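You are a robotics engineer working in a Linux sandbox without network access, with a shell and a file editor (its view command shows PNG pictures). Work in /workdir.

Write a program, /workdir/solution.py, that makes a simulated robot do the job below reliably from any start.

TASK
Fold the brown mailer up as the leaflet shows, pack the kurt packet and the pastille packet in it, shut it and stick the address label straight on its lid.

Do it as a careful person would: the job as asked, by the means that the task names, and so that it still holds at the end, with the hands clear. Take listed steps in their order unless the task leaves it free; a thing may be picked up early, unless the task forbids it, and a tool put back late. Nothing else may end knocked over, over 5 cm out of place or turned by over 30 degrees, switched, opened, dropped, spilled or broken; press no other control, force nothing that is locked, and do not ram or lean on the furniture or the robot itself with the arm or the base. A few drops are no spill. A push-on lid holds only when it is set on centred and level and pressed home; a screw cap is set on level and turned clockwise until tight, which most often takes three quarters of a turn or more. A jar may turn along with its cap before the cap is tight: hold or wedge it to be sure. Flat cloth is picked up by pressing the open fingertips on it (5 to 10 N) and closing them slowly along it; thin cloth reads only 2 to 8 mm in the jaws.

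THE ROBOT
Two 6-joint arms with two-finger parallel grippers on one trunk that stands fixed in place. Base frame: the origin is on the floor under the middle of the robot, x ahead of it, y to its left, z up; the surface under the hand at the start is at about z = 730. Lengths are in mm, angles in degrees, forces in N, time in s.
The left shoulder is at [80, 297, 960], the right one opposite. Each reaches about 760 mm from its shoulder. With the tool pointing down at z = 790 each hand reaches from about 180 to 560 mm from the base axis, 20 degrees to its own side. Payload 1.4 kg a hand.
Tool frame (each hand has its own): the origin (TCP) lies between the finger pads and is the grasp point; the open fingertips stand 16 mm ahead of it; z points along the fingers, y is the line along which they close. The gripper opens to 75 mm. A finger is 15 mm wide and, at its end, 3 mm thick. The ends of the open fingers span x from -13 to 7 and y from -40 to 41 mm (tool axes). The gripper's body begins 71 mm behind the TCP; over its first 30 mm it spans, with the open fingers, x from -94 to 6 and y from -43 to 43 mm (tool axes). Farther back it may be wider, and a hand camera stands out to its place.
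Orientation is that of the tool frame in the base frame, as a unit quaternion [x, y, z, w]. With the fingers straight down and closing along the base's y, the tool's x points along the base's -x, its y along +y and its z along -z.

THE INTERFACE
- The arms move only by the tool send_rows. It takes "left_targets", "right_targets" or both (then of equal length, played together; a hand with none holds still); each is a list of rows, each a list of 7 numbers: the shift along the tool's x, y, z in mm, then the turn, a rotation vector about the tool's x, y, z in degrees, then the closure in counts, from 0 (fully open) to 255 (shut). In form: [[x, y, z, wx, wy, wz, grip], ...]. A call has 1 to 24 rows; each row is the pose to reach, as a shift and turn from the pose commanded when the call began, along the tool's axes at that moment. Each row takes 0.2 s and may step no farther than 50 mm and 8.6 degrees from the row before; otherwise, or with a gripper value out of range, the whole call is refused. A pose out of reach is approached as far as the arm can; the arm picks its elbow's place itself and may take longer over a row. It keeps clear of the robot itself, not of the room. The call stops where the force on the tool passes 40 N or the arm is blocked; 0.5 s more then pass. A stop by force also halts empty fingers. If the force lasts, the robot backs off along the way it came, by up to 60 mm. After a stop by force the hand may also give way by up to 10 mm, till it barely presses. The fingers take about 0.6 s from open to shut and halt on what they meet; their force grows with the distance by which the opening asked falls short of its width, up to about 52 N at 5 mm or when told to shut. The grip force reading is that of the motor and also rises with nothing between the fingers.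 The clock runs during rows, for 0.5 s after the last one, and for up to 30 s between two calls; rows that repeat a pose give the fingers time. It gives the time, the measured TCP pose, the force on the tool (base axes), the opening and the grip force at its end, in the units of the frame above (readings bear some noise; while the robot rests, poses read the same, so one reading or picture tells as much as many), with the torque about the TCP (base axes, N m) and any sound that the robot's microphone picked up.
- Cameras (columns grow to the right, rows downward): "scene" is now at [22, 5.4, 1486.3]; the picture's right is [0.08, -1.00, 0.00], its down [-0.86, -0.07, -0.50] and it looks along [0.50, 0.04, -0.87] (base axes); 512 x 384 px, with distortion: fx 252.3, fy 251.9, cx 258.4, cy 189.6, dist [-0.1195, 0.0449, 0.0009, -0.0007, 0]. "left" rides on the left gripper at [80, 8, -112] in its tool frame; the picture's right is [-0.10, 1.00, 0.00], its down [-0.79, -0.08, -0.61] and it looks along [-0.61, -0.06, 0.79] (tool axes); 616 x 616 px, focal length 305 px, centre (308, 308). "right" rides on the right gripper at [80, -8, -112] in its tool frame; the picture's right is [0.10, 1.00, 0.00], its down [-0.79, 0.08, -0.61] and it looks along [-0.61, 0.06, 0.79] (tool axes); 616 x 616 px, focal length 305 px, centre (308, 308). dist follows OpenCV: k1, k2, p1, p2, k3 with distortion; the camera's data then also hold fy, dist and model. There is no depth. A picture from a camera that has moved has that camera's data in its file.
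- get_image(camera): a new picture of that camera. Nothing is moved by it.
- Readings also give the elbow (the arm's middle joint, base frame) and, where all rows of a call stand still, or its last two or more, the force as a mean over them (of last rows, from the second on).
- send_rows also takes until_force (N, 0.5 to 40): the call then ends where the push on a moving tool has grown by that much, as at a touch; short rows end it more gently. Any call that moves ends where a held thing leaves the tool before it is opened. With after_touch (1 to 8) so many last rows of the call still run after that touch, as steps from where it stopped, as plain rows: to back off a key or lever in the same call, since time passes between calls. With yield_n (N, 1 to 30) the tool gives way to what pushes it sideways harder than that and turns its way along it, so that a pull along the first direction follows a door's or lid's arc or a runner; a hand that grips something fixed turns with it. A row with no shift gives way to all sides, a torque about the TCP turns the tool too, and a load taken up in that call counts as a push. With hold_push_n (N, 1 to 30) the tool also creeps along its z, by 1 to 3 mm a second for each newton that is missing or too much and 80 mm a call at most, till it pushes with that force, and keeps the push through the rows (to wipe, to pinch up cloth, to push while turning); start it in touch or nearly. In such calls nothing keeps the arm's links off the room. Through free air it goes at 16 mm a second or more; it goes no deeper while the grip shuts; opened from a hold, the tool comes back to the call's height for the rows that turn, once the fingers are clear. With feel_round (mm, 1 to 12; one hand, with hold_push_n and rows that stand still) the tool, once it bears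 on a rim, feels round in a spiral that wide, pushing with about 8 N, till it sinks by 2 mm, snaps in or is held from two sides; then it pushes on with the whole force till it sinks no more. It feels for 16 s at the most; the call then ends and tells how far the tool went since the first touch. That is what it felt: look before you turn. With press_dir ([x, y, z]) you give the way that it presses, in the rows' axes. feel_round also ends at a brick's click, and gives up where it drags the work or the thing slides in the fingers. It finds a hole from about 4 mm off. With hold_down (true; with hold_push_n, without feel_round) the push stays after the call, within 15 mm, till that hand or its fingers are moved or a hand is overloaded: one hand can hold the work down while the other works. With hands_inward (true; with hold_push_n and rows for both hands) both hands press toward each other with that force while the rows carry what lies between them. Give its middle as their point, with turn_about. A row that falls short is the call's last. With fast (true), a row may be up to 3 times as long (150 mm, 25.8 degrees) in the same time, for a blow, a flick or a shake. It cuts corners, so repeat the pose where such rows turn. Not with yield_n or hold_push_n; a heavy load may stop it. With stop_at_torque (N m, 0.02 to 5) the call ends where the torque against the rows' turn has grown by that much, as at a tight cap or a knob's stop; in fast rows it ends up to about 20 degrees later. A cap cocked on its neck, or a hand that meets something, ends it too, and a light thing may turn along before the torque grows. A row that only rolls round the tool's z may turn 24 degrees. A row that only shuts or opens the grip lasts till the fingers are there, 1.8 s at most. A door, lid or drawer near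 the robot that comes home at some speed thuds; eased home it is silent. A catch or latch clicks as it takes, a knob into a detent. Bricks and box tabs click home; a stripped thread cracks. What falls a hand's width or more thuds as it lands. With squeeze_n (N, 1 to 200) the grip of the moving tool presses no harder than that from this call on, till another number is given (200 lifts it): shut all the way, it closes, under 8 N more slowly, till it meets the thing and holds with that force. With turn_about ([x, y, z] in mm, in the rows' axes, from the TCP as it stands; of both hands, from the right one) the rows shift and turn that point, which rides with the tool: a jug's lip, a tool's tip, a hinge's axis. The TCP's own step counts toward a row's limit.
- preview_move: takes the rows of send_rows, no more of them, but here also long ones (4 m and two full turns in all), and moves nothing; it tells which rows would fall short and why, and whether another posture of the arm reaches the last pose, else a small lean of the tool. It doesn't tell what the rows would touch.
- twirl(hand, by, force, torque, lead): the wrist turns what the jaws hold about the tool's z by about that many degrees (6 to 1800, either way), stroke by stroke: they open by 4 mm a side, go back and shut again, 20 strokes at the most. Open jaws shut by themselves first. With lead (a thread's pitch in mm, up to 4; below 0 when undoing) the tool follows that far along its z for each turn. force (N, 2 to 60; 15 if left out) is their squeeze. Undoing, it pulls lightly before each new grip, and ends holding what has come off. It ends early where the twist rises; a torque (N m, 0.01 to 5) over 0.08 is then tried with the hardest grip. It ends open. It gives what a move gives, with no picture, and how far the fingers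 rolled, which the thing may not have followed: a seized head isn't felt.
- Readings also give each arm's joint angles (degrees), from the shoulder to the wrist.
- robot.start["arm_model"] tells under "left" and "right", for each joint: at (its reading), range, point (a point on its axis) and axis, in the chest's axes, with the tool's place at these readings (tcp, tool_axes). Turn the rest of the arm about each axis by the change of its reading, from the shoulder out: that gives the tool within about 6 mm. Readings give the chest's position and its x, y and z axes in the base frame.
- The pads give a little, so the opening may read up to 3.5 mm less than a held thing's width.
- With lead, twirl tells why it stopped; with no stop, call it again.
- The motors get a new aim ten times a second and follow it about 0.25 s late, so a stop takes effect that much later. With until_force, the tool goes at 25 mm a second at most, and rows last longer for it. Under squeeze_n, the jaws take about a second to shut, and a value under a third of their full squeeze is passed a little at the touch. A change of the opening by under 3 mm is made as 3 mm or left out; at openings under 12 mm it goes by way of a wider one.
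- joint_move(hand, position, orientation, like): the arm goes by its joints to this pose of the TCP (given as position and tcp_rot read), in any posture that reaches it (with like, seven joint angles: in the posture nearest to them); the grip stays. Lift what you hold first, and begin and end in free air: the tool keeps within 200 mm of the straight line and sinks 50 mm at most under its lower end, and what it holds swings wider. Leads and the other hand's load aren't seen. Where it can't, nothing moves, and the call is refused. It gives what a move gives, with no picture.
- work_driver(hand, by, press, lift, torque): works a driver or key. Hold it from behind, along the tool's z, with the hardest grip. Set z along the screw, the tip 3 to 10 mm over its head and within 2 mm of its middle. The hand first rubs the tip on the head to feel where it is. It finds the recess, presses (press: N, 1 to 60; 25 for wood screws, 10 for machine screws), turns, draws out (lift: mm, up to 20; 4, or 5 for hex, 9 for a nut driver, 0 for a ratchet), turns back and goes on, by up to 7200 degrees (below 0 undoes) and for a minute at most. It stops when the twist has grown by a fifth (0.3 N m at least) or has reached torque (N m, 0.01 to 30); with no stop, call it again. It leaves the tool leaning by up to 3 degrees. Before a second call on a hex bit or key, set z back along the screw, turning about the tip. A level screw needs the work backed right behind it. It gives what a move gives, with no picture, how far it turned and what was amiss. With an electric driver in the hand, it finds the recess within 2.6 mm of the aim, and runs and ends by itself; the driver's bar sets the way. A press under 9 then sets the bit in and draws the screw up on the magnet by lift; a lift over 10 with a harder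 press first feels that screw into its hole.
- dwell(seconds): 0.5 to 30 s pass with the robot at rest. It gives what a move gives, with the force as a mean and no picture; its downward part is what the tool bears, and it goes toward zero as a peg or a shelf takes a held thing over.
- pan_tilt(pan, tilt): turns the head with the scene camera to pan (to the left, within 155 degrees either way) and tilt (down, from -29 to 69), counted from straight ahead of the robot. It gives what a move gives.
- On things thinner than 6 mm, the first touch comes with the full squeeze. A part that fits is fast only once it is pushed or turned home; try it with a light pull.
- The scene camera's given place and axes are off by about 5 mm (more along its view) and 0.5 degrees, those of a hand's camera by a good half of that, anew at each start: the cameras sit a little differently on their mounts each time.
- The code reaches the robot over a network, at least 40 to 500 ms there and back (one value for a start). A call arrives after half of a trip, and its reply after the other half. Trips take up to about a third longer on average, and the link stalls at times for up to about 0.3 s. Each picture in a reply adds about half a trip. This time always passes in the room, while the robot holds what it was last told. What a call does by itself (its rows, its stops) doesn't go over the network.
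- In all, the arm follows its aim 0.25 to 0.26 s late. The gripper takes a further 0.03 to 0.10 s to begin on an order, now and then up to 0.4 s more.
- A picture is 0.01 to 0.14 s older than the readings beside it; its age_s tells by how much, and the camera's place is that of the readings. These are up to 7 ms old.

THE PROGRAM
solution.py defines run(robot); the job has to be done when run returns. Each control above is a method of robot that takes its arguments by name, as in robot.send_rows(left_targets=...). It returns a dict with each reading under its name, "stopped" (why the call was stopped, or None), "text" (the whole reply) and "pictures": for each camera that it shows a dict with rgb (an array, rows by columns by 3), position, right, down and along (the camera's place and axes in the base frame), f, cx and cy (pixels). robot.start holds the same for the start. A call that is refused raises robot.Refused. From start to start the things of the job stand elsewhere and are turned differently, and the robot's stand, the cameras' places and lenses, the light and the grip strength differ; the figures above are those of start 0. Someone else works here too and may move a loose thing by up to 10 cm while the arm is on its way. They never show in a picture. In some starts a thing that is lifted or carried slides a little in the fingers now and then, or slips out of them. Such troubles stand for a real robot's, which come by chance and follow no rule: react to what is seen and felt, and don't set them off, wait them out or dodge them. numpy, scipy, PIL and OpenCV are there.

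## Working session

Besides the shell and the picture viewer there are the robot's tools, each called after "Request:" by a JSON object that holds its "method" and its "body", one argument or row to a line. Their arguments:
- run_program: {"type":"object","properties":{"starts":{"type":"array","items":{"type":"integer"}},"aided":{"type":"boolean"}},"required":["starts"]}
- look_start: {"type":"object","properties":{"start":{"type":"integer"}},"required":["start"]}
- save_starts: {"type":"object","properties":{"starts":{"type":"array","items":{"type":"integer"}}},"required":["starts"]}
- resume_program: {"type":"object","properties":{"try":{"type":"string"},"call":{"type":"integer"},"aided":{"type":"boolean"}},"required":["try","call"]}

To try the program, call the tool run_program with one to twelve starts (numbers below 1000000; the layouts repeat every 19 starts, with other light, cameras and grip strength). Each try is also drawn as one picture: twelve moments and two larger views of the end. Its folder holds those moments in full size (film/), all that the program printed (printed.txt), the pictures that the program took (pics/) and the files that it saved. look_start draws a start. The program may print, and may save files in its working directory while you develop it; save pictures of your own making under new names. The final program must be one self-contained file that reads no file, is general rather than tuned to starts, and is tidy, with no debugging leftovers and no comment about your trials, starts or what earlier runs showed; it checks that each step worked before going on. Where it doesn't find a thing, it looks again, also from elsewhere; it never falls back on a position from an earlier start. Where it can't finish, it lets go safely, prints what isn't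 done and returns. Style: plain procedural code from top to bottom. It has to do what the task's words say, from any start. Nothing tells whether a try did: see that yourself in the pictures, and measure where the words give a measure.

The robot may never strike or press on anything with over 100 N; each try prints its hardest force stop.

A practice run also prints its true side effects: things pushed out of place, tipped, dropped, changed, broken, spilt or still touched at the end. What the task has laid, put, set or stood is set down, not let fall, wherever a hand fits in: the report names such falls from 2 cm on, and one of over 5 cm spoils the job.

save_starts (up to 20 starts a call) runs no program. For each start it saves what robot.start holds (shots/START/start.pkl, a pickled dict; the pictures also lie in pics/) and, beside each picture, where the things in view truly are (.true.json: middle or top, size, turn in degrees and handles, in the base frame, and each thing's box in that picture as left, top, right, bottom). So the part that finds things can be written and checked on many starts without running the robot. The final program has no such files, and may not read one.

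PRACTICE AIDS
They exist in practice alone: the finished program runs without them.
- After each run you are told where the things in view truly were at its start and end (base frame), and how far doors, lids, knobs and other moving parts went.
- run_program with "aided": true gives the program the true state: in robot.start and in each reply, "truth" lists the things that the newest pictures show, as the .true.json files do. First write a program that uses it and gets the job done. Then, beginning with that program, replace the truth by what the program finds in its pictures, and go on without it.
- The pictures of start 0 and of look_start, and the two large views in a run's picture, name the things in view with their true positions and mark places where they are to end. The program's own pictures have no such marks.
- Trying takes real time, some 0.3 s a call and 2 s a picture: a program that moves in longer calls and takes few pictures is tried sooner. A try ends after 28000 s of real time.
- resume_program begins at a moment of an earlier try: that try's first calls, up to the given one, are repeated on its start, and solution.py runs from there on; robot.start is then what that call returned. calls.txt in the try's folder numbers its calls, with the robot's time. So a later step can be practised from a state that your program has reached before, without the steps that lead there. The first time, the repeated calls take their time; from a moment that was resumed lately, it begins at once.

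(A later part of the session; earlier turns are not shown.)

```bash
cd /workdir && cat src/a_arm.py src/b_model.py
```

```text
"""Folds the brown mailer, packs the two packets, shuts it and sticks the label on its lid."""
from types import SimpleNamespace

import cv2
import numpy as np
from scipy.ndimage import map_coordinates
from scipy.optimize import least_squares
from scipy.spatial import cKDTree
from scipy.spatial.transform import Rotation as Rot

S = SimpleNamespace()  # what the program knows of the robot and the room
TABLE = 730.0
UP = np.array([0.0, 0.0, 1.0])


class GiveUp(Exception):
    """A step could not be done."""


# ---------------------------------------------------------------- geometry

def vec(*v):
    return np.array(v, float)


def unit(v):
    return np.asarray(v, float) / np.linalg.norm(v)


def sin(a):
    return np.sin(np.radians(a))


def cos(a):
    return np.cos(np.radians(a))


def wrap(a, period=360.0):
    return (a + period / 2) % period - period / 2


def rx(a):
    c, s = cos(a), sin(a)
    return np.array([[1, 0, 0], [0, c, -s], [0, s, c]])


def ry(a):
    c, s = cos(a), sin(a)
    return np.array([[c, 0, s], [0, 1, 0], [-s, 0, c]])


def rz(a):
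    c, s = cos(a), sin(a)
    return np.array([[c, -s, 0], [s, c, 0], [0, 0, 1]])


def turn(rotvec):
    return Rot.from_rotvec(np.array(rotvec, float), degrees=True).as_matrix()


def turn_of(R):
    return Rot.from_matrix(R).as_rotvec(degrees=True)


def pose(p, R):
    T = np.eye(4)
    T[:3, :3], T[:3, 3] = R, p
    return T


def inverse(T):
    return pose(-T[:3, :3].T @ T[:3, 3], T[:3, :3].T)


def apply(T, P):
    return np.asarray(P, float) @ T[:3, :3].T + T[:3, 3]


def nudge(x, pivot=(0, 0, 0)):
    """A small turn x[:3] about the pivot, then a shift x[3:]."""
    R = turn(x[:3])
    return pose(pivot - R @ pivot + x[3:6], R)


def tool(z, y):
    """The tool's axes with the fingers along z, closing as nearly along y as can be."""
    z = unit(z)
    y = unit(y - z * (z @ y))
    return np.column_stack([np.cross(y, z), y, z])


def robust_fit(residuals, x, scales, plain):
    """Gauss-Newton steps that discount misses beyond each scale in turn, but for the last few, plain, ones."""
    for scale in scales:
        r = residuals(x)
        J = np.column_stack([(residuals(x + d) - r) / 0.01 for d in 0.01 * np.eye(len(x))])
        step = np.zeros(len(x))
        for _ in range(6):
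            weight = 1 / (1 + ((r + J @ step) / scale) ** 2)
            weight[len(r) - plain:] = 1
            step = -np.linalg.solve((J.T * weight) @ J + 1e-9 * np.eye(len(x)), (J.T * weight) @ r)
        x = x + step
    return x


DOWN = tool([0, 0, -1], [0, 1, 0])


# ---------------------------------------------------------------- the arms

SIDE = {'left': 1.0, 'right': -1.0}
OTHER = {'left': 'right', 'right': 'left'}
Q_LOW, Q_HIGH = vec(-148, -88, 22, -88, 2, -118), vec(173, 118, 175, 88, 178, 118)
UPPER_ARM, FOREARM, ELBOW_SET, WRIST = 264.0, 245.0, 60.0, 74.0
HAND = vec(44.2, 0, 166.4)
PLAY = vec(0.35, 1.28, 1.02, 0.95, 0.95, 0.85)  # degrees by which friction holds a joint back
SAG = vec(0, 0.17, 0.22, 0, 0.15, 0)
STIFFNESS = vec(80, 80, 80, 10, 10, 10)  # N m per radian
FLEX = vec(0.08, 0.08, 0.08, 0.02, 0.02, 0.02)  # the gears give by this much more, unseen by the readings
TIP = vec(4.5, 0, 16)


def shoulder(h):
    return vec(60, 300 * SIDE[h], 960)


def chain(h, q):
    """The tool's pose as the robot reckons it, and a point on and the direction of each axis."""
    s = SIDE[h]
    R1 = rz(-s * q[0])
    R2 = R1 @ ry(q[1])
    R3 = R2 @ ry(q[2])
    R4 = R3 @ ry(q[3])
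    R5 = R4 @ rx(-s * (q[4] - 90))
    R6 = R5 @ rz(-s * q[5])
    P = np.cumsum([shoulder(h), R1[:, 0] * 20, R2[:, 2] * UPPER_ARM, R3 @ [-ELBOW_SET, 0, FOREARM],
                   R4[:, 2] * WRIST, np.zeros(3)], axis=0)
    axes = np.array([-s * UP, R1[:, 1], R1[:, 1], R1[:, 1], -s * R4[:, 0], -s * R5[:, 2]])
    return pose(P[5] + R6 @ HAND, R6), P, axes


def plain_joints(h, T):
    """The joint angles that give this pose by the robot's own reckoning."""
    s, R = SIDE[h], T[:3, :3]
    w = T[:3, 3] - R @ HAND - shoulder(h)
    heading = np.degrees(np.arctan2(w[1], w[0]))
    M = rz(-heading) @ R
    side = -np.degrees(np.arcsin(np.clip(M[1, 2], -1, 1)))
    pitch = np.degrees(np.arctan2(M[0, 2], M[2, 2])) % 360
    N = (ry(pitch) @ rx(side)).T @ M
    roll = np.degrees(np.arctan2(N[1, 0], N[0, 0]))
    r, z = np.hypot(w[0], w[1]) - 20 - WRIST * sin(pitch), w[2] - WRIST * cos(pitch)
    fore = np.hypot(FOREARM, ELBOW_SET)
    bend = np.arccos(np.clip((r * r + z * z - UPPER_ARM ** 2 - fore ** 2) / (2 * UPPER_ARM * fore), -1, 1))
    q2 = np.degrees(np.arctan2(r, z) - np.arctan2(fore * np.sin(bend), UPPER_ARM + fore * np.cos(bend)))
    q3 = np.degrees(bend + np.arctan2(ELBOW_SET, FOREARM))
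    return vec(-s * heading, q2, q3, pitch - q2 - q3, 90 - s * side, -s * roll)


def tool_pose(h, q, err=None):
    """Where the tool truly is at these readings; err holds the joints' and the mount's errors."""
    err = S.err[h] if err is None else err
    return nudge(err[6:12], shoulder(h)) @ chain(h, q + err[:6])[0]


def joints_for(h, p, R, point=TIP):
    """The readings at which that point of the tool truly is at p, with the axes R."""
    err = S.err[h]
    return plain_joints(h, inverse(nudge(err[6:12], shoulder(h))) @ pose(p - R @ point, R)) - err[:6]


def joint_margin(q):
    return min((q - Q_LOW).min(), (Q_HIGH - q).min())


def joints(h):
    return np.delete(np.array(S.last[h + '_joint angles'], float), 2)


def give(h, arm):
    """Degrees by which each motor has to lead so that the tool bears the wanted force."""
    T, P, axes = chain(h, arm.aim + S.err[h][:6])
    return np.degrees(np.cross(axes, apply(T, arm.point) - P) @ arm.force / 1000 / STIFFNESS)


def true_joints(h):
    return joints(h) - FLEX * give(h, S.arm[h])


def where(h, point=None):
    return apply(tool_pose(h, true_joints(h)), S.arm[h].point if point is None else point)


def width(h):
    return S.last[h + '_gripper_width']


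def counts(opening):
    return int(np.clip(round(255 * (1 - opening / 75)), 0, 255))


def balls(h, q, opening):
    """Balls (x, y, z, radius) that stand for the fingers (the first six), the hand and the forearm."""
    T, P, _ = chain(h, q + S.err[h][:6])
    y = opening / 2
    hand = [(x, s * (y + dy), z, r) for x, dy, z, r in ((4, 1, 13, 3), (-5, 3, -8, 11), (-16, 4, -35, 18)) for s in (1, -1)]
    hand += [(x, 25 * s, -82, 21) for x in (-15, -73) for s in (1, -1)]
    hand += [(-44, 0, -115, 35), (-44, 0, -165, 35), (20, 0, -118, 14), (50, 0, -118, 14), (80, 0, -116, 24)]
    hand = np.array(hand, float)
    arm = [P[4], P[3]] + [P[2] + (P[3] - P[2]) * t for t in (0, 0.25, 0.5, 0.75)]
    middles = apply(nudge(S.err[h][6:12], shoulder(h)), np.vstack([apply(T, hand[:, :3]), arm]))
    return np.column_stack([middles, np.r_[hand[:, 3], [38] * len(arm)]])


def gap_to_block(B, low, high):
    return (np.linalg.norm(np.maximum(np.maximum(low - B[:, :3], B[:, :3] - high), 0), axis=1) - B[:, 3]).min()


def gap_between(A, B):
    return (np.linalg.norm(A[:, None, :3] - B[None, :, :3], axis=2) - A[:, None, 3] - B[None, :, 3]).min()


def room(h, p, R, opening=0.0, point=TIP, others=None):
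    """Millimetres to spare in this pose: to the joints' ends, the robot's stand, the table, other balls."""
    q = joints_for(h, p, R, point)
    B = balls(h, q, opening)
    spare = [4 * (joint_margin(q) - 3), gap_to_block(B, vec(-300, -400, 805), vec(168, 400, 897)) - 20,
             2 * ((B[6:, 2] - B[6:, 3]).min() - TABLE - 8)]
    return min(spare if others is None else spare + [gap_between(B, others) - 15])


def lean(heading, angle, roll=0.0):
    """A tool whose top leans by angle toward heading; at roll 0 the camera is on that side too."""
    return rz(heading + 180) @ ry(-angle) @ rz(roll) @ DOWN


def take_readings_as_aim(h):
    arm = S.arm[h]
    arm.aim, arm.lead, arm.trim, arm.force = joints(h), np.zeros(6), np.zeros(6), np.zeros(3)
    arm.sent = chain(h, arm.aim)[0]


def way(p, R, force=(0, 0, 0), opening=None, point=None, step=30.0, swing=6.0, hold=0):
    """A place for a point of the tool, the force to bear there, and mm and degrees a row."""
    return SimpleNamespace(p=np.array(p, float), R=R, force=np.array(force, float), opening=opening,
                           point=point, step=step, swing=swing, hold=hold)


def plan_rows(h, ways):
    """Aims that lead the soft joints by their friction and by the give under the force."""
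    arm, rows = SimpleNamespace(**vars(S.arm[h])), []
    for w in ways:
        arm.point = arm.point if w.point is None else np.array(w.point, float)
        arm.opening = arm.opening if w.opening is None else w.opening
        T = tool_pose(h, arm.aim)
        p0, R0, force0 = apply(T, arm.point), T[:3, :3], arm.force
        swing = turn_of(R0.T @ w.R)
        n = max(1, int(np.ceil(max(np.linalg.norm(w.p - p0) / w.step, np.linalg.norm(swing) / w.swing) - 1e-3)))
        for t in np.minimum(np.arange(1, n + w.hold + 1) / n, 1):
            q = joints_for(h, p0 + (w.p - p0) * t, R0 @ turn(swing * t), arm.point)
            if joint_margin(q) < 0:
                say('beyond reach', h, w.p, q)
            arm.lead = np.clip(arm.lead + 6 * (q - arm.aim), -PLAY, PLAY)
            arm.aim, arm.force = q, force0 + (w.force - force0) * t
            arm.sent = chain(h, np.clip(q + arm.lead + arm.trim - SAG + (1 + FLEX) * give(h, arm), Q_LOW, Q_HIGH))[0]
            rows.append(SimpleNamespace(**vars(arm)))
    return rows


def go(ways, **options):
    """Moves the hands named in ways together; False if the robot stopped on the way."""
    plans = {h: plan_rows(h, w if isinstance(w, list) else [w]) for h, w in ways.items()}
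    longest = 3 if options.get('fast') else 1
    rows = [{h: S.arm[h] for h in plans}]
    for i in range(max(map(len, plans.values()))):
        before, after = rows[-1], {h: plan[min(i, len(plan) - 1)] for h, plan in plans.items()}
        steps = {h: inverse(before[h].sent) @ after[h].sent for h in plans}
        parts = max(max(np.linalg.norm(D[:3, 3]) / 49, np.linalg.norm(turn_of(D[:3, :3])) / 8.4) for D in steps.values())
        parts = max(1, int(np.ceil(parts / longest)))
        for t in np.arange(1, parts + 1) / parts:
            rows.append({h: SimpleNamespace(**vars(after[h])) for h in plans})
            for h, D in steps.items():
                rows[-1][h].sent = before[h].sent @ pose(D[:3, 3] * t, turn(turn_of(D[:3, :3]) * t))
    for i in range(1, len(rows), 24):
        part, targets = rows[i:i + 24], {}
        for h in plans:
            steps = [inverse(S.arm[h].sent) @ row[h].sent for row in part]
            targets[h + '_targets'] = [D[:3, 3].tolist() + turn_of(D[:3, :3]).tolist() + [counts(row[h].opening)]
                                       for D, row in zip(steps, part)]
        heard(S.robot.send_rows(**targets, **options))
        S.arm.update(part[-1])
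        if 'out of reach' in S.last['text']:
            raise GiveUp('short')
        if S.last['stopped']:
            for h in plans:
                take_readings_as_aim(h)
                S.unsure.add(h)
            return False
    return True


def stay(h, **changes):
    """A way that keeps the hand's present aim."""
    arm = S.arm[h]
    T = tool_pose(h, arm.aim)
    return way(apply(T, arm.point), T[:3, :3], **{'force': arm.force, **changes})


def route(h, p, R, opening=None, point=TIP, over=0.0):
    """Long rows through free air: up to the height over, across with each joint turning the short way, down to p."""
    T = tool_pose(h, S.arm[h].aim)
    start, end = (np.r_[v[:2], max(v[2], over)] for v in (apply(T, point), np.array(p, float)))
    q0, q1 = joints_for(h, start, T[:3, :3], point), joints_for(h, end, R, point)
    swing = np.linalg.norm(turn_of(T[:3, :3].T @ R))
    n = 1 + int(np.ceil(max(np.linalg.norm(end - start) / 70, abs(q1 - q0).max() / 15, swing / 14)))
    ways = [way(start, T[:3, :3], point=point, step=45)] if over > apply(T, point)[2] + 1 else []
    for t in np.interp(np.arange(1, n + 1), [0, 1, n - 1, n], [0, 0.5, n - 1.5, n - 1]) / (n - 1) if n > 2 else (0.5, 1):
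        ways.append(way(start + (end - start) * t, tool_pose(h, q0 + (q1 - q0) * t)[:3, :3], opening=opening, point=point,
                        step=120, swing=22))
    return ways + [way(p, R, step=35)]


def fly(routes):
    """Takes hands along routes; a stop on the way ends the job."""
    if not go(routes, fast=True):
        raise GiveUp('an arm met something on its way')


def settle(*hands, within=1.2):
    """Corrects each joint by its reading till hands that touch nothing are at their aims."""
    for _ in range(3):
        off = [h for h in hands if np.linalg.norm(where(h) - stay(h).p) > within]
        for h in off:
            arm = S.arm[h]
            miss = arm.aim - joints(h)
            miss[abs(miss) < 0.14] = 0
            short = miss * arm.lead > 0.95 * abs(miss) * PLAY
            arm.trim = arm.trim + np.clip(miss, -1, 1) * short
            arm.lead = np.where(miss == 0, arm.lead, np.sign(miss) * PLAY)
        if off:
            go({h: stay(h, hold=1) for h in off})


def anchor(h):
    """After a stop, makes the robot's commanded pose known again; the hand must be in free air."""
    arm = S.arm[h]
    T = chain(h, arm.aim)[0]
    heard(S.robot.joint_move(hand=h, position=T[:3, 3].tolist(), orientation=Rot.from_matrix(T[:3, :3]).as_quat().tolist(),
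                             like=np.insert(arm.aim, 2, 0).tolist()))
    arm.sent, arm.lead, arm.trim = T, np.zeros(6), np.zeros(6)
    S.unsure.discard(h)


def heard(reply):
    S.last = reply
    note(reply)


def begin(robot):
    S.robot, S.last, S.unsure = robot, robot.start, set()
    S.err = {'left': np.zeros(18), 'right': np.zeros(18), 'scene': np.zeros(6)}
    S.mount = {h: inverse(pose(S.last[h + '_position'], Rot.from_quat(S.last[h + '_tcp_rot']).as_matrix()))
               @ given_pose(S.last['pictures'][h]) for h in SIDE if 'pictures' in S.last and h in S.last['pictures']}
    S.arm = {h: SimpleNamespace(point=TIP, opening=75.0) for h in SIDE}
    for h in SIDE:
        take_readings_as_aim(h)


# ---------------------------------------------------------------- the mailer's shape
# Its own axes: x to its right, y from the front wall to the lid, origin under the base's middle.

def arc(x, y, radius, start, end, n):
    return [(x + radius * cos(a), y + radius * sin(a)) for a in np.linspace(start, end, n)]


def blank_panels():
    """For each panel: its parent, a point of its crease, the way it points and its outline when flat."""
    panels = {
        'base': (None, (0, 0), (0, 0), [(-98, -64), (98, -64), (98, 64), (-98, 64)]),
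        'front': ('base', (0, -64), (0, -1),
                  [(-95, -64), (-95, -126.3)] + arc(0, -126.3, 11, 180, 0, 5) + [(95, -126.3), (95, -64)]),
        'back': ('base', (0, 64), (0, 1), [(-95, 64), (95, 64), (95, 127), (-95, 127)]),
        'lid': ('back', (0, 127), (0, 1), [(-87, 127), (87, 127), (87, 251.6), (-87, 251.6)]),
        'tuck': ('lid', (0, 251.6), (0, 1),
                 [(-83.3, 251.6), (83.3, 251.6)] + arc(61.3, 286, 22, 0, 90, 4) + arc(-61.3, 286, 22, 90, 180, 4))}
    ear = [(95, 66.5), (152, 67.5), (155.3, 70.5), (155.3, 109), (132, 122.5), (95, 125)]
    wing = [(87, 129), (97, 131), (105, 134.5), (113, 140), (122, 149), (131, 163), (141.3, 181), (141.3, 225.5), (87, 245)]
    inner = [(168.2, -61), (229.3, -58.5), (229.3, -44), (231.5, -43), (231.5, -24.5), (229.3, -23.5)]
    inner += [(x, -y) for x, y in reversed(inner)]
    for side, s in ACROSS.items():
        for name, parent, crease, outline in (
                ('front ear', 'front', 95, [(x, -y) for x, y in ear]), ('back ear', 'back', 95, ear),
                ('wing', 'lid', 87, wing),
                ('outer', 'base', 98.2, [(98.2, -65.3), (161.2, -65.3), (161.2, 65.3), (98.2, 65.3)]),
                ('top', side + ' outer', 161.2, [(161.2, -61.5), (168.2, -61.5), (168.2, 61.5), (161.2, 61.5)]),
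                ('inner', side + ' top', 168.2, inner)):
            panels[side + ' ' + name] = (parent, (s * crease, 0), (s, 0), [(s * x, y) for x, y in outline])
    return {name: SimpleNamespace(parent=parent, crease=vec(*crease, CARD / 2), out=vec(*out, 0), outline=np.array(outline, float))
            for name, (parent, crease, out, outline) in panels.items()}


ACROSS = {'left': -1.0, 'right': 1.0}
CARD = 3.0
PANELS = blank_panels()
PLACE = ('x', 'y', 'yaw')


def frames(box):
    """For each panel, the pose that takes its flat points to where they are in the room."""
    poses = {'base': pose([box['x'], box['y'], TABLE], rz(box['yaw']))}
    for name, panel in PANELS.items():
        if panel.parent:
            R = ry(-panel.out[0] * box[name]) if panel.out[0] else rx(panel.out[1] * box[name])
            poses[name] = poses[panel.parent] @ pose(panel.crease - R @ panel.crease, R)
    return poses


def on_panel(name, p, **angles):
    return apply(frames({**S.box, **angles})[name], p)


def at(x, y, z):
    return on_panel('base', (x, y, z))


def along(x, y, z):
    return rz(S.box['yaw']) @ vec(x, y, z)


def outline_points():
    """Points along each panel's outline: the panel's number, the point, the outline's direction."""
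    rows = []
    for k, panel in enumerate(PANELS.values()):
        for a, b in zip(panel.outline, np.roll(panel.outline, -1, 0)):
            length = np.linalg.norm(b - a)
            if length > 6:
                rows += [(k, *(a + (b - a) * t / length), *((b - a) / length))
                         for t in np.linspace(3, length - 3, max(1, int(length / 5)))]
    rows = np.array(rows)
    return rows[:, 0].astype(int), np.insert(rows[:, 1:3], 2, 0, axis=1), np.insert(rows[:, 3:5], 2, 0, axis=1)


EDGE_PANEL, EDGE_POINT, EDGE_WAY = outline_points()
SLABS = [np.array([np.insert(p.outline, 2, z, axis=1) for z in (0, CARD)]) for p in PANELS.values()]


def placed(box, panel, P):
    """Flat points, each with its panel's number, taken to the room."""
    T = np.array(list(frames(box).values()))[panel]
    return np.einsum('nij,nj->ni', T[:, :3, :3], P) + T[:, :3, 3]
```

```bash
cd /workdir && cat src/c_see.py src/d_calib.py
```

```text
# ---------------------------------------------------------------- pictures

def given_pose(picture):
    U, _, V = np.linalg.svd(np.column_stack([picture[k] for k in ('right', 'down', 'along')]))
    return pose(picture['position'], U @ V)


def camera_pose(view, err=None):
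    err = S.err[view.name] if err is None else err
    if view.name == 'scene':
        return view.given @ nudge(err)
    return tool_pose(view.name, view.q[view.name], err) @ S.mount[view.name] @ nudge(err[12:])


def pixels(view, camera, P):
    """Where points of the room show in the picture."""
    D = (P - camera[:3, 3]) @ camera[:3, :3]
    depth = np.maximum(D[..., 2], 5)
    x, y = D[..., 0] / depth, D[..., 1] / depth
    if view.dist is not None:
        k1, k2, p1, p2, _ = view.dist
        r2 = np.minimum(x * x + y * y, 2)
        grow = 1 + k1 * r2 + k2 * r2 * r2
        x, y = x * grow + 2 * p1 * x * y + p2 * (r2 + 2 * x * x), y * grow + p1 * (r2 + 2 * y * y) + 2 * p2 * x * y
    return np.stack([x, y], -1) * view.focal + view.centre


def sample(image, uv):
    return map_coordinates(image, [uv[..., 1], uv[..., 0]], order=1, mode='constant', cval=np.nan)


def make_view(name, picture, q, openings):
    rgb = picture['rgb']
    soft = cv2.GaussianBlur(rgb.astype(np.float32), (0, 0), 0.5 if name == 'scene' else 0.8) + 4
    view = SimpleNamespace(name=name, rgb=rgb, q=q, given=given_pose(picture), dist=picture.get('dist'),
                           focal=vec(picture['f'], picture.get('fy', picture['f'])),
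                           centre=vec(picture['cx'], picture['cy']) - 0.5,
                           red=np.log(soft[..., 0] / soft[..., 2]), light=np.log(soft.mean(2)))
    hidden, camera = np.zeros(rgb.shape[:2], np.uint8), camera_pose(view)
    for h in SIDE:
        B = balls(h, q[h], openings[h])[:10 if h == name else None]
        if name == 'scene':
            B = np.vstack([B, np.linspace(B[-4], B[-5], 9), np.linspace(B[-4], np.r_[shoulder(h), 50], 9)])
        depth = (B[:, :3] - camera[:3, 3]) @ camera[:3, 2]
        for uv, r, d in zip(pixels(view, camera, B[:, :3]), B[:, 3], depth):
            if d > r:
                cv2.circle(hidden, tuple(np.rint(uv).astype(int).tolist()), int(view.focal[0] * r / d) + 1, 1, -1)
    view.hidden = hidden > 0
    return view


def take_view(name):
    picture = get_picture(name)
    return make_view(name, picture, {h: true_joints(h) for h in SIDE}, {h: width(h) for h in SIDE})


def silhouette(view, camera, box, shrink=1):
    mask = np.zeros([n // shrink for n in view.red.shape], np.uint8)
    for T, slab in zip(frames(box).values(), SLABS):
        uv = (pixels(view, camera, apply(T, slab)) + 0.5) / shrink - 0.5
        for face in np.rint(uv.clip(-4000, 4000) * 16).astype(np.int32):
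            cv2.fillPoly(mask, [face], 1, shift=4)
    return mask


def sort_pixels(view, camera, box):
    """Marks each pixel as card (1), not card (-1) or unknown (0), by the colours round the mailer's likely place."""
    grow = 25 if view.name == 'scene' else 91
    inside = silhouette(view, camera, box)
    near = cv2.dilate(inside, np.ones((grow, grow), np.uint8)).astype(bool) & ~view.hidden
    view.kind = np.zeros(view.red.shape, np.float32)
    if near.any():
        near &= view.light > np.percentile(view.light[near], 90) - 1.8
    if min((near & (inside == k)).sum() for k in (0, 1)) < 200:
        return
    low, high = np.percentile(view.red[near & (inside == 0)], 20), np.percentile(view.red[near & (inside == 1)], 65)
    for _ in range(4):
        card = view.red > (low + high) / 2
        low, high = (np.median(np.r_[view.red[near & part], low]) for part in (~card, card))
    if high - low > 0.2:
        dark = view.light < np.median(view.light[near & card]) - np.where(card, 1.6, 0.4)
        view.kind[:] = np.where(card, 1, -1) * ~(view.hidden | dark | (view.red > high + 0.55))


def find_edges(view, camera, box, reach):
    """Pairs points of the mailer's outline with edges between card and not card, within reach pixels."""
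    panel, P = np.tile(EDGE_PANEL, 2), np.vstack([EDGE_POINT, EDGE_POINT + CARD * UP])
    world = placed(box, panel, P)
    uv = pixels(view, camera, world)
    tangent = pixels(view, camera, placed(box, panel, P + np.tile(EDGE_WAY, (2, 1)))) - uv
    normal = tangent[:, ::-1] * [1, -1] / (np.linalg.norm(tangent, axis=1)[:, None] + 1e-9)
    mask = silhouette(view, camera, box).astype(np.float32)
    inside = np.nan_to_num(sample(mask, uv - 2.5 * normal) - sample(mask, uv + 2.5 * normal))
    normal *= np.sign(inside)[:, None]
    outermost = ((uv - np.roll(uv, len(EDGE_PANEL), 0)) * normal).sum(1) >= 0
    keep = (abs(inside) > 0.9) & outermost & (sample(mask, uv + 5 * normal) < 0.1) & ((world - camera[:3, 3]) @ camera[:3, 2] > 30)
    panel, P, uv, normal = panel[keep], P[keep], uv[keep], normal[keep]
    steps = np.arange(-reach - 3, reach + 3.1, 0.5)
    line = uv[:, None] + steps[None, :, None] * normal[:, None]
    red, kind = sample(view.red, line), np.nan_to_num(sample(view.kind, line))
    fall = np.nan_to_num(red[:, 4:-8] - red[:, 8:-4])
    usable = (kind[:, :-12] > 0.5) & (kind[:, 12:] < -0.5)
    best, i = (fall * usable * (1 - 0.3 * abs(steps[6:-6]) / reach)).argmax(1), np.arange(len(uv))
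    found = usable[i, best] & (fall[i, best] > 0.1) & (best > 0) & (best < fall.shape[1] - 1)
    best = best.clip(1, fall.shape[1] - 2)
    a, b, c = (fall[i, best + k] for k in (-1, 0, 1))
    offset = steps[best + 6] + (0.25 * (a - c) / np.minimum(a - 2 * b + c, -1e-6)).clip(-0.5, 0.5)
    return SimpleNamespace(view=view, panel=panel[found], P=P[found], normal=normal[found],
                           uv=(uv + normal * offset[:, None])[found], expected=panel[(kind != 0).all(1) | found])


def misses(edges, camera, box):
    return ((pixels(edges.view, camera, placed(box, edges.panel, edges.P)) - edges.uv) * edges.normal).sum(1)


def fit_mailer(views, box, spread):
    """The mailer's state that suits the pictures best; spread tells how far each free value may be off."""
    cameras, names, start = [camera_pose(v) for v in views], list(spread), dict(box)
    for view, camera in zip(views, cameras):
        sort_pixels(view, camera, box)
    shrinks = [1 if v.name == 'scene' else 3 for v in views]
    kinds = [cv2.resize(v.kind[:v.kind.shape[0] // k * k, :v.kind.shape[1] // k * k], None, fx=1 / k, fy=1 / k,
                        interpolation=cv2.INTER_AREA) for v, k in zip(views, shrinks)]

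    def overlap(trial):
        cover = sum(kind[silhouette(v, c, trial, k) > 0].sum() for v, c, k, kind in zip(views, cameras, shrinks, kinds))
        return cover - 6 * sum(((trial[n] - start[n]) / spread[n]) ** 2 for n in names)

    for scale in (2.0, 1.0, 0.4):
        for n in names:
            if spread[n] * scale > 1.5:
                box = max(({**box, n: box[n] + d} for d in np.linspace(-1, 1, 9) * spread[n] * scale), key=overlap)
    for reach in (7, 4, 3):
        found = [find_edges(v, c, box, reach) for v, c in zip(views, cameras)]

        def residuals(x):
            trial = {**box, **dict(zip(names, x))}
            return np.concatenate([misses(e, c, trial) for e, c in zip(found, cameras)]
                                  + [[0.5 * (trial[n] - start[n]) / spread[n] for n in names]])

        fit = least_squares(residuals, [box[n] for n in names], loss='cauchy', f_scale=reach / 3, max_nfev=15)
        box = {**box, **dict(zip(names, fit.x))}
    doubt = np.sqrt(np.diag(np.linalg.inv(fit.jac.T @ fit.jac + 1e-9 * np.eye(len(names)))))
    share = sum(len(e.panel) for e in found) / max(30, sum(len(e.expected) for e in found))
    return box, dict(zip(names, doubt)), share


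# ---------------------------------------------------------------- finding the blank, calibrating on it

ARM_SPREAD = np.repeat([3.0, 3.0, 2.0, 10.0, 0.3, 2.7], 3)
SCENE_SPREAD = np.repeat([0.5, 5.0], 3)
FINGER_ENDS = np.array([(5.8, 39.4, 16), (5.8, -39.4, 16)])


def flat_blank(x, y, yaw):
    return {**{name: 0.0 for name in PANELS}, 'x': x, 'y': y, 'yaw': yaw}


def from_above(view, image, z, xs, ys):
    """The image as a map of the level z, rows along x and columns along y; NaN where it can't be seen."""
    X, Y = np.meshgrid(xs, ys, indexing='ij')
    uv = pixels(view, camera_pose(view), np.stack([X, Y, 0 * X + z], -1))
    return sample(np.where(view.hidden, np.nan, image), uv)


def find_blank(view):
    """Slides and turns the blank's shape over the brown parts of the table; None if it fits nowhere."""
    cell, half = 5.0, 70
    xs, ys = np.arange(-100, 1050, cell), np.arange(-800, 800, cell)
    red = from_above(view, view.red, TABLE + CARD, xs, ys)
    bare = np.nanpercentile(red[(xs > 270) & (xs < 680)][:, abs(ys) < 450], 30)
    brown = np.nan_to_num(np.where(np.isnan(red), np.nan, np.where(red > bare + 0.28, 1, -1))).astype(np.float32)
    best = (0.55, None)
    for yaw in np.arange(-180, 180, 4.0):
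        shape = np.zeros((2 * half + 1,) * 2, np.uint8)
        for slab in SLABS:
            cv2.fillPoly(shape, [np.rint((slab[0] @ rz(yaw).T)[:, 1::-1] / cell + half).astype(np.int32)], 1)
        rim = cv2.dilate(shape, np.ones((9, 9), np.uint8)) - shape
        score = cv2.matchTemplate(brown, (shape / shape.sum() - rim / rim.sum()).astype(np.float32) / 2, cv2.TM_CCORR)
        i, j = np.unravel_index(score.argmax(), score.shape)
        if score[i, j] > best[0]:
            best = (score[i, j], flat_blank(xs[i + half], ys[j + half], yaw))
    return best[1] and fit_mailer([view], best[1], {'x': 6, 'y': 6, 'yaw': 3})[0]


def align_camera(view, box):
    """The edges of the flat blank in a picture whose camera may be several degrees off."""
    camera, pivot = camera_pose(view), tool_pose(view.name, view.q[view.name])[:3, 3]
    sort_pixels(view, camera, box)
    kind = np.pad(cv2.GaussianBlur(view.kind, (0, 0), 3), 1)
    panel, P, out = EDGE_PANEL[::3], EDGE_POINT[::3], np.cross(EDGE_WAY[::3], UP) * 5
    turns = np.array(np.meshgrid(*[np.arange(-7.5, 8, 1.25)] * 3)).reshape(3, -1).T
    Rs = Rot.from_rotvec(turns, degrees=True).as_matrix()
    sides = []
    for s in (1, -1):
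        uv = pixels(view, camera, (placed(box, panel, P + s * out) - pivot) @ Rs + pivot)
        u, v = np.moveaxis(np.rint(uv).clip(-1, len(view.kind)).astype(int) + 1, -1, 0)
        sides.append(kind[v, u])
    score = np.minimum(np.maximum(*sides), -np.minimum(*sides)).clip(0).sum(1)
    camera = nudge(np.r_[turns[score.argmax()], 0, 0, 0], pivot) @ camera
    for reach in (14, 8, 4):
        edges = find_edges(view, camera, box, reach)
        fit = least_squares(lambda x: np.r_[misses(edges, nudge(x, pivot) @ camera, box), x * 0.08], np.zeros(6),
                            loss='cauchy', f_scale=reach / 6, max_nfev=12)
        camera = nudge(fit.x, pivot) @ camera
    return edges


def finger_ends(views):
    """Where the ends of the open fingers show in a hand's pictures: the tops of two dark wedges."""
    found = []
    for u, v in np.rint(pixels(views[0], S.mount[views[0].name], FINGER_ENDS)).astype(int):
        patch = np.exp(np.max([view.light[v - 24:v + 24, u - 24:u + 24] for view in views], 0))
        patch = cv2.resize(patch, None, fx=4, fy=4, interpolation=cv2.INTER_CUBIC)
        dark = patch < (np.percentile(patch[-40:], 10) + np.percentile(patch[:60], 30)) / 2
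        _, labels, stats, _ = cv2.connectedComponentsWithStats(dark.astype(np.uint8))
        rows, columns = np.nonzero(labels == 1 + stats[1:, 4].argmax())
        found.append((u - 24.5 + (columns[rows <= rows.min() + 4].mean() + 0.5) / 4, v - 24.5 + rows.min() / 4))
    return np.array(found)


def calibrate(views, box):
    """Finds the errors of both arms and of the three cameras from pictures of the flat blank."""
    ends = {h: finger_ends([v for v in views if v.name == h]) for h in SIDE}
    lenses = {v.name: v for v in views}
    spread = np.r_[ARM_SPREAD, ARM_SPREAD, SCENE_SPREAD]
    x = np.r_[S.err['left'], S.err['right'], S.err['scene'], [box[n] for n in PLACE]]

    def errors(x):
        return {'left': x[:18], 'right': x[18:36], 'scene': x[36:42]}

    def residuals(x):
        err, base = errors(x), pose([x[42], x[43], TABLE], rz(x[44]))
        parts = [((pixels(e.view, camera_pose(e.view, err[e.view.name]), apply(base, e.P[::4])) - e.uv[::4]) * e.normal[::4]).sum(1)
                 for e in found]
        for h in SIDE:
            miss = (pixels(lenses[h], S.mount[h] @ nudge(err[h][12:]), FINGER_ENDS) - ends[h]).ravel()
            parts.append(2 * miss)
        return np.concatenate(parts + [1.5 * x[:42] / spread])

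    found = [find_edges(v, camera_pose(v), box, 3) if v.name == 'scene' else align_camera(v, box) for v in views]
    for reach in (6, 4):
        x = robust_fit(residuals, x, (50, 10, 3, 1.5, 1) if reach == 6 else (1.5, 1, 1), plain=46 + 4)
        S.err, box = errors(x), flat_blank(*x[42:])
        found = [find_edges(v, camera_pose(v), box, reach) for v in views]
    shares = [(abs(misses(e, camera_pose(e.view), box)) < 2.5).sum() / max(40, len(e.expected)) for e in found]
    return box, shares



def rest(h):
    """The route to a place at the side from which the arm hides nothing of the table."""
    return route(h, (170, 510 * SIDE[h], 985), rz(25 * SIDE[h]) @ DOWN, over=TABLE + 190)


def calibration_poses(h):
    s = SIDE[h]
    x, y = np.clip(at(0, 40, 0)[:2], (380, -110), (450, 110))
    return [(vec(x + dx, y + s * dy, z), lean(s * heading, angle, s * roll)) for dx, dy, z, heading, angle, roll in (
        (-30, 180, 900, 170, 5, 0), (-50, 140, 850, 140, 30, 0), (10, 150, 860, 120, 40, 55), (20, 130, 850, 90, 12, 0),
        (50, 190, 860, 90, 30, -5), (-40, 170, 850, 70, 8, 0), (0, 150, 880, 110, 25, -10))]


def find_and_calibrate():
    fly({h: rest(h) for h in SIDE})
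    for pan in (None, 0, 25, -25):
        if pan is not None:
            heard(S.robot.pan_tilt(pan=pan, tilt=58))
        views = [take_view('scene')]
        S.box = find_blank(views[0])
        if S.box:
            break
    else:
        raise GiveUp('the flat mailer was not found')
    for poses in zip(*map(calibration_poses, SIDE)):
        fly({h: route(h, p, R) + [way(p, R, hold=1)] for h, (p, R) in zip(SIDE, poses)})
        views += [take_view(h) for h in SIDE]
    S.box, shares = calibrate(views, S.box)
    say('shares', np.round(shares, 2).tolist())
    if np.median(shares) < 0.5:
        raise GiveUp('the pictures of the mailer do not agree')
    return views[0]
```

```bash
cd /workdir && cat src/e_things.py | cut -c1-220; cat src/f_drag.py
```

```text
# ---------------------------------------------------------------- the other things on the table

# Seen from above, each is made of bands (from y, to y, half the width); those of its print add up to its darkness.
LOOKS = {
    'kurt packet': SimpleNamespace(height=21, width=55, reach=60, tint=(-9, -0.1), top=[(-48, 48, 25.5)], print=(
        (33, 41, 26, 0.25), (2, 23, 22, 0.8), (-12, -5, 20, 0.4), (-25, -18, 8.5, 0.4), (-41, -33, 26, 0.25))),
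    'pastille packet': SimpleNamespace(height=18, width=48, reach=60, tint=(0.7, 9), top=[(-50, 50, 22)], print=(
        (39.5, 46, 23, 0.3), (13, 23.5, 18, 0.7), (-3, 8, 19, 0.7), (-16, -9.5, 17, 0.45), (-28, -21, 8.5, 0.45),
        (-46, -39.5, 23, 0.3))),
    'label': SimpleNamespace(height=75, reach=102, tint=(-9, 0.3), top=[(-14, 83, 55), (-47, 0, 35)], print=(
        (-18, 95, 65, 1.6), (-18, 50, 38, -1.6), (-40, -20, 26, 0.6), (33, 43, 28, 0.3)))}
PACKETS = ('kurt packet', 'pastille packet')
CELL = 4.0
MAP_X, MAP_Y = np.arange(100, 950, CELL), np.arange(-720, 720, CELL)


def table_colour(view):
    """The bare table's redness and brightness in this picture."""
    xs, ys = np.arange(300, 620, 10.0), np.arange(-480, 540, 10.0)
    red, light = (from_above(view, image, TABLE, xs, ys) for image in (view.red, view.light))
    if np.isfinite(red).sum() < 50:
        red, light = view.red, view.light
    bare = np.nanpercentile(red, 25, method='nearest')
    return bare, np.median(light[abs(red - bare) < 0.15])


def match_print(view, name, z, xs, ys, yaws):
    """How well the thing's print fits a map of the level z at best, and where."""
    looks, cell = LOOKS[name], xs[1] - xs[0]
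    light, red = (from_above(view, image, z, xs, ys).astype(np.float32) for image in (view.light, view.red))
    if np.isfinite(light).sum() < 100:
        return 0.0, None
    light = cv2.GaussianBlur(np.nan_to_num(light - np.nanmedian(light)), (0, 0), 2 / cell)
    red = np.nan_to_num(red - table_colour(view)[0]).astype(np.float32)
    half, best = int(looks.reach / cell), (0.0, None)
    for yaw in yaws:
        x, y = np.tensordot(rz(-yaw)[:2, :2], np.mgrid[-half:half + 1, -half:half + 1] * cell, 1)

        def band(y0, y1, x1):
            return np.prod(np.clip(np.array([x1 - abs(x), y - y0, y1 - y]) / cell + 0.5, 0, 1), 0).astype(np.float32)

        ink = cv2.GaussianBlur(sum(dark * band(*edges) for *edges, dark in looks.print), (0, 0), 2.5 / cell)
        top = (sum(band(*edges) for edges in looks.top) > 0.5).astype(np.float32)
        tint = cv2.matchTemplate(red, ink ** 3 / (ink ** 3).sum(), cv2.TM_CCORR)
        score = np.nan_to_num(cv2.matchTemplate(light, -ink, cv2.TM_CCOEFF_NORMED, mask=top))
        score[(score > 1) | (tint < looks.tint[0]) | (tint > looks.tint[1])] = 0
        i, j = np.unravel_index(score.argmax(), score.shape)
        if score[i, j] > best[0]:
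            best = (score[i, j], SimpleNamespace(top=vec(xs[i + half], ys[j + half], z), yaw=yaw))
    return best


def find_thing(view, name, floor=TABLE, near=None):
    """The middle of the thing's top and its turn; None if it isn't seen."""
    z, reach = floor + LOOKS[name].height, LOOKS[name].reach
    if near is not None:
        xs, ys = (np.arange(-reach - 130, reach + 130, 3.0) + v for v in near[:2])
    else:
        xs, ys = np.arange(180 - reach, 770 + reach, 3.0), np.arange(-680 - reach, 680 + reach, 3.0)
    score, rough = match_print(view, name, z, xs, ys, np.arange(-180, 180, 9.0))
    if score < 0.5:
        return None
    xs, ys = (np.arange(-reach - 8, reach + 8, 1.0) + v for v in rough.top[:2])
    score, exact = match_print(view, name, z, xs, ys, rough.yaw + np.arange(-7, 7.1))
    if exact: exact.score = score
    return exact if score > 0.78 else None


def survey(view):
    """Maps how far each spot is from the feeder and the leaflet, and from anything that isn't bare table."""
    bare_red, bare_light = table_colour(view)
    red, light = (from_above(view, image, TABLE, MAP_X, MAP_Y) for image in (view.red - bare_red, view.light - bare_light))
    X, Y = np.meshgrid(MAP_X, MAP_Y, indexing='ij')
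    loose = from_above(view, silhouette(view, camera_pose(view), S.box).astype(float), TABLE, MAP_X, MAP_Y) > 0
    loose = cv2.dilate(loose.astype(np.uint8), np.ones((7, 7), np.uint8)) > 0
    for name in PACKETS:
        loose |= np.hypot(X - S.things[name].top[0] - 5, Y - S.things[name].top[1] - 3) < 85

    def solid(mask, cells):
        return cv2.morphologyEx((mask & ~loose).astype(np.uint8), cv2.MORPH_OPEN, np.ones((cells, cells), np.uint8))

    not_table = solid(~((abs(red) < 0.25) & (light > -1.4)), 4)
    S.front = np.percentile([MAP_X[np.flatnonzero(column[MAP_X < 330]).max(initial=0)]
                             for column in not_table.T[abs(MAP_Y - 130) < 330]], 70)
    drawings = solid((red > 0.2) & (X > 570) & (Y > -150) & (Y < 520), 3)
    blocked = cv2.dilate(drawings, np.ones((45, 36), np.uint8), anchor=(26, 29))  # the leaflet round its drawings
    label = S.things['label']
    x, y = np.tensordot(rz(-label.yaw)[:2, :2], [X - label.top[0], Y - label.top[1]], 1)
    blocked |= (abs(x) < 61) & (abs(y - 30) < 61)
    S.clear, S.bare = (cv2.distanceTransform(1 - mask, cv2.DIST_L2, 5) * CELL for mask in (blocked, blocked | not_table))


def on_map(distances, P):
    return map_coordinates(distances, [(P[..., 0] - MAP_X[0]) / CELL, (P[..., 1] - MAP_Y[0]) / CELL], order=1, mode='nearest')


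# ---------------------------------------------------------------- making room and bringing the blank into place

def look(spread, cameras=('scene', 'left', 'right')):
    """Brings the mailer's state up to date; spread tells what may have changed, and by how much."""
    views = [take_view(name) for name in cameras]
    S.box, doubt, share = fit_mailer(views, S.box, spread)
    seen(views, spread, doubt, share)
    return share


def slanted(out, outward, backward=15.0):
    """A tool that closes along the level direction out and leans that way, and toward the robot, as does its camera."""
    ahead = np.cross(out, UP) * np.sign(out[1])
    return turn(np.cross(UP, out) * outward) @ turn(np.cross(ahead, UP) * backward) @ tool(-UP, np.cross(UP, ahead))


def own_side(h):
    return vec(0, SIDE[h], 0)


def pressing_tool(h, p):
    """A tool for pressing on p that leans toward its shoulder as far as the reach needs."""
    to_shoulder = (shoulder(h) - p)[:2]
    heading = SIDE[h] * 180 + wrap(np.degrees(np.arctan2(to_shoulder[1], to_shoulder[0])) - 180) / 2
    return lean(heading, np.interp(np.linalg.norm(to_shoulder), (230, 300, 500, 640), (3, 15, 15, 42)))


def drag(tracks, load, over=TABLE + 110):
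    """Presses shut fingertips on the first point of each track and draws what is under them along it."""
    fly({h: route(h, P[0] + 22 * UP, pressing_tool(h, P[0]), opening=0, over=over) for h, P in tracks.items()})
    ways = {}
    for h, P in tracks.items():
        first, last = pressing_tool(h, P[0]), pressing_tool(h, P[-1])
        ways[h] = [way(P[0] + 10 * UP, first), way(P[0] + 3 * UP, first), way(P[0], first, -load / 2 * UP), way(P[0], first, -load * UP, hold=1)]
        ways[h] += [way(p, pressing_tool(h, p), load * (0.4 * (p - before) / max(4, np.linalg.norm(p - before)) - UP), step=50, swing=9)
                    for before, p in zip(P, P[1:])]
        ways[h] += [way(P[-1], last, -load * UP), way(P[-1], last), way(P[-1] + 15 * UP, last), way(P[-1] + 95 * UP, last, step=45)]
    move(ways)


def move(ways, **options):
    if not go(ways, **options):
        raise GiveUp('an arm met something')


def eased(length, step):
    """Shares of a way, row by row, that begin and end gently."""
    n = max(2, int(np.ceil(length / step)) + 1)
    return np.interp(np.arange(n + 1), [0, 1, n - 1, n], [0, 0.5, n - 1.5, n - 1]) / (n - 1) if n > 2 else vec(0, 0.5, 1)


def outline(box, extra=()):
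    """Points round the mailer in its own axes, with extra ones for the hands."""
    P = placed({**box, 'x': 0, 'y': 0, 'yaw': 0}, EDGE_PANEL[::5], EDGE_POINT[::5])[:, :2]
    return np.vstack([P, *extra])


def laid(P, places):
    """These points of the mailer in the room, for each place (x, y, yaw)."""
    x, y, yaw = np.moveaxis(np.asarray(places, float)[..., None], -2, 0)
    return np.stack([x + P[:, 0] * cos(yaw) - P[:, 1] * sin(yaw), y + P[:, 0] * sin(yaw) + P[:, 1] * cos(yaw)], -1)


def crowding(P, places):
    return (np.maximum(0, 25 - on_map(S.clear, laid(P, places)).min(-1)) / 5) ** 2


def best_place(P, wish, slack):
    """The place nearest to the wish at which these points of the mailer are clear of the feeder and the leaflet."""
    places = np.array(np.meshgrid(*[np.linspace(-2.5, 2.5, n) * s + w for n, s, w in zip((11, 21, 5), slack, wish)])).reshape(3, -1).T
    places = places[places[:, 0] > S.front + 105]
    return places[(crowding(P, places) + (((places - wish) / (np.array(slack) + 1e-6)) ** 2).sum(1)).argmin()]


def best_path(P, start, goal):
    """Places from start to goal, turning either way and bowed out so that the mailer touches nothing."""
    t, middle, paths, costs = np.linspace(0, 1, 25)[:, None], P.mean(0)[None], [], []
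    a, b = laid(middle, start), laid(middle, goal)
    short = wrap(goal[2] - start[2])
    for swing in (short, short - 360 * np.sign(short)):
        yaw = start[2] + swing * t
        for bow in np.mgrid[-100:101:20, -100:101:20].reshape(2, -1).T:
            line = a + (b - a) * t + bow * np.sin(np.pi * t)
            path = np.hstack([line - laid(middle, np.hstack([0 * line, yaw]))[:, 0], yaw])
            paths.append(path)
            costs.append(crowding(P, path).max() + crowding(P, path).mean() + (bow ** 2).sum() / 3000 + abs(swing) / 15
                         + (max(0, S.front + 80 - line[:, 0].min()) / 10) ** 2)
    return paths[np.argmin(costs)]


def best_stroke(path):
    """Tracks for two fingertips on the blank that take it as far along the path as the arms allow."""
    spots = np.array([(x, y) for x in range(-200, 201, 20) for y in range(-110, 291, 20)
                      if abs(x) < 70 or (abs(y) < 45) or (abs(x) < 85 and y < 115)], float)
    for n in range(len(path), 2, -1):
        P = laid(spots, path[:n])
        spare = {h: np.minimum(np.minimum(590 - r, r - 260), 2 * (P[..., 0] - max(S.front + 20, 250))).min(0)
                 for h in SIDE for r in [np.linalg.norm(P - shoulder(h)[:2], axis=2)]}
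        apart = P[::3, :, None] - P[::3, None]
        span = np.linalg.norm(apart[0], axis=2)
        score = np.minimum.reduce([np.minimum(spare['left'][:, None], spare['right']) / 2, span - 200,
                                   np.minimum(apart[..., 1].min(0), P[-1, :, None, 1] - P[-1, :, 1]) - 130])
        for k in np.argsort(-score, axis=None)[:12]:
            if score.flat[k] < 0:
                break
            tracks = {h: np.insert(P[:, i], 2, TABLE + CARD, axis=1) for h, i in zip(SIDE, np.unravel_index(k, score.shape))}
            if all(room_for_both({h: (T[i], pressing_tool(h, T[i])) for h, T in tracks.items()}) > 0 for i in (0, n // 2, n - 1)):
                t = eased(max(np.linalg.norm(np.diff(T, axis=0), axis=1).sum() for T in tracks.values()), 22) * (n - 1)
                return {h: np.column_stack([np.interp(t, np.arange(n), c) for c in T.T]) for h, T in tracks.items()}, path[n - 1]
    raise GiveUp('the mailer lies out of reach')


def room_for_both(poses):
    bodies = {h: balls(h, joints_for(h, p, R), 0) for h, (p, R) in poses.items()}
    return min(room(h, p, R, others=bodies[OTHER[h]]) for h, (p, R) in poses.items())


def place_of(box):
    return vec(*(box[n] for n in PLACE))


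def is_at(goal):
    miss = place_of(S.box) - goal
    return np.hypot(*miss[:2]) < 14 and abs(wrap(miss[2])) < 6


def drag_blank(goal):
    for _ in range(9):
        if is_at(goal):
            return
        tracks, reached = best_stroke(best_path(outline(S.box), place_of(S.box), goal))
        drag(tracks, 7)
        S.box.update(zip(PLACE, reached));say('stroke to', reached)
        look({'x': 15, 'y': 15, 'yaw': 7})
    raise GiveUp('the blank would not slide into place')


def plan_places():
    """Where the mailer is to lie for its front and back, and for the rest; and the points that it sweeps on its way."""
    flat = outline(S.box)
    walled = outline({**S.box, 'front': 75, 'back': 75})
    S.first_place = best_place(outline(S.box, [(x, -200) for x in (-60, 0, 60)]), (410, -15, -4), (20, 50, 6))
    S.second_place = best_place(np.vstack([walled, [(x, y) for x in (-275, 275) for y in (-50, 0, 50)]]), (420, 0, -90), (20, 60, 0))
    paths = [(flat, best_path(flat, place_of(S.box), S.first_place)), (walled, best_path(walled, S.first_place, S.second_place))]
    hands = [laid(np.array([(-30, 350), (30, 350)]), S.first_place), laid(np.array([(-275, -30), (-275, 30)]), S.second_place)]
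    return np.vstack([laid(P, path).reshape(-1, 2) for P, path in paths] + hands)


def parking_spot(name, swept):
    """The nearest free spot to the left to which the packet can be slid in a straight line."""
    start, other = S.things[name].top[:2], S.things[PACKETS[1 - PACKETS.index(name)]].top[:2]
    spots = np.vstack([start, np.mgrid[220:560:10, 200:560:10].reshape(2, -1).T])
    lines = start + np.linspace(0.15, 1, 12)[:, None, None] * (spots - start)
    blank = laid(outline(S.box), place_of(S.box))
    reach = np.linalg.norm(spots - shoulder('left')[:2], axis=1)
    lacks = [80 - cKDTree(swept).query(spots)[0], 65 - on_map(S.bare, spots), 125 - np.linalg.norm(spots - other, axis=1),
             reach - 490, 230 - reach, (95 - np.linalg.norm(lines - other, axis=2).min(0)) / 2,
             (55 - cKDTree(blank).query(lines)[0].min(0)) / 2, 50 - on_map(S.clear, lines).min(0)]
    cost = np.sum(np.maximum(0, lacks) ** 2, 0) / 10 + np.linalg.norm(spots - start, axis=1) / 10
    cost[0] -= 10
    return spots[cost.argmin()], cost.min()


def seek(name, h, floor=TABLE):
    """Looks for a thing with a hand's camera where it was last seen, then with the head, then from elsewhere."""
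    for attempt in range(4):
        last = S.things.get(name)
        if attempt % 2 and floor == TABLE:
            fly({h: rest(h)})
            S.things[name] = find_thing(take_view('scene'), name) or last
            continue
        aim = vec(430, 330 * SIDE[h], TABLE) if last is None else last.top
        hover(h, aim + (attempt * 20, -attempt * 15 * SIDE[h], 0), 130 + 40 * attempt)
        found = find_thing(take_view(h), name, floor, near=None if last is None else last.top)
        if found:
            S.things[name] = found
            return found
    raise GiveUp('the %s was not found' % name)


def hover(h, p, height):
    """Brings a hand's camera to look down on p."""
    away = (p - shoulder(h))[:2]
    heading, reach = np.degrees(np.arctan2(away[1], away[0])), np.linalg.norm(away)
    tip = shoulder(h) + np.clip(reach + 35, 290, 480) * vec(cos(heading), sin(heading), 0)
    R = lean(heading + 180, np.interp(reach, (300, 500, 650), (-5, 0, 12)))
    tip[2] = p[2] + height - 40
    fly({h: route(h, tip, R, opening=75, over=TABLE + 110) + [way(tip, R, hold=1)]})


def park_packets(swept):
    """Slides the packets out of the mailer's way and into good reach."""
    for _ in range(6):
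        spots = {name: parking_spot(name, swept) for name in PACKETS}
        moves = [name for name in PACKETS if np.linalg.norm(spots[name][0] - S.things[name].top[:2]) > 12]
        if not moves:
            return
        name = min(moves, key=lambda name: spots[name][1])
        start = seek(name, 'left').top
        goal = np.r_[parking_spot(name, swept)[0], start[2]];say('park', name, start, goal)
        drag({'left': start + eased(np.linalg.norm(goal - start), 25)[:, None] * (goal - start)}, 5)
        S.things[name].top = goal
        seek(name, 'left')


def get_ready():
    view = find_and_calibrate()
    S.things = {name: find_thing(view, name) for name in LOOKS}
    for name in LOOKS:
        if S.things[name] is None:
            seek(name, 'left' if name in PACKETS else 'right')
    survey(view)
    swept = plan_places();say('places', S.first_place, S.second_place)
    fly({'right': route('right', (330, -260, 930), DOWN)})
    park_packets(swept)
    drag_blank(S.first_place)
```

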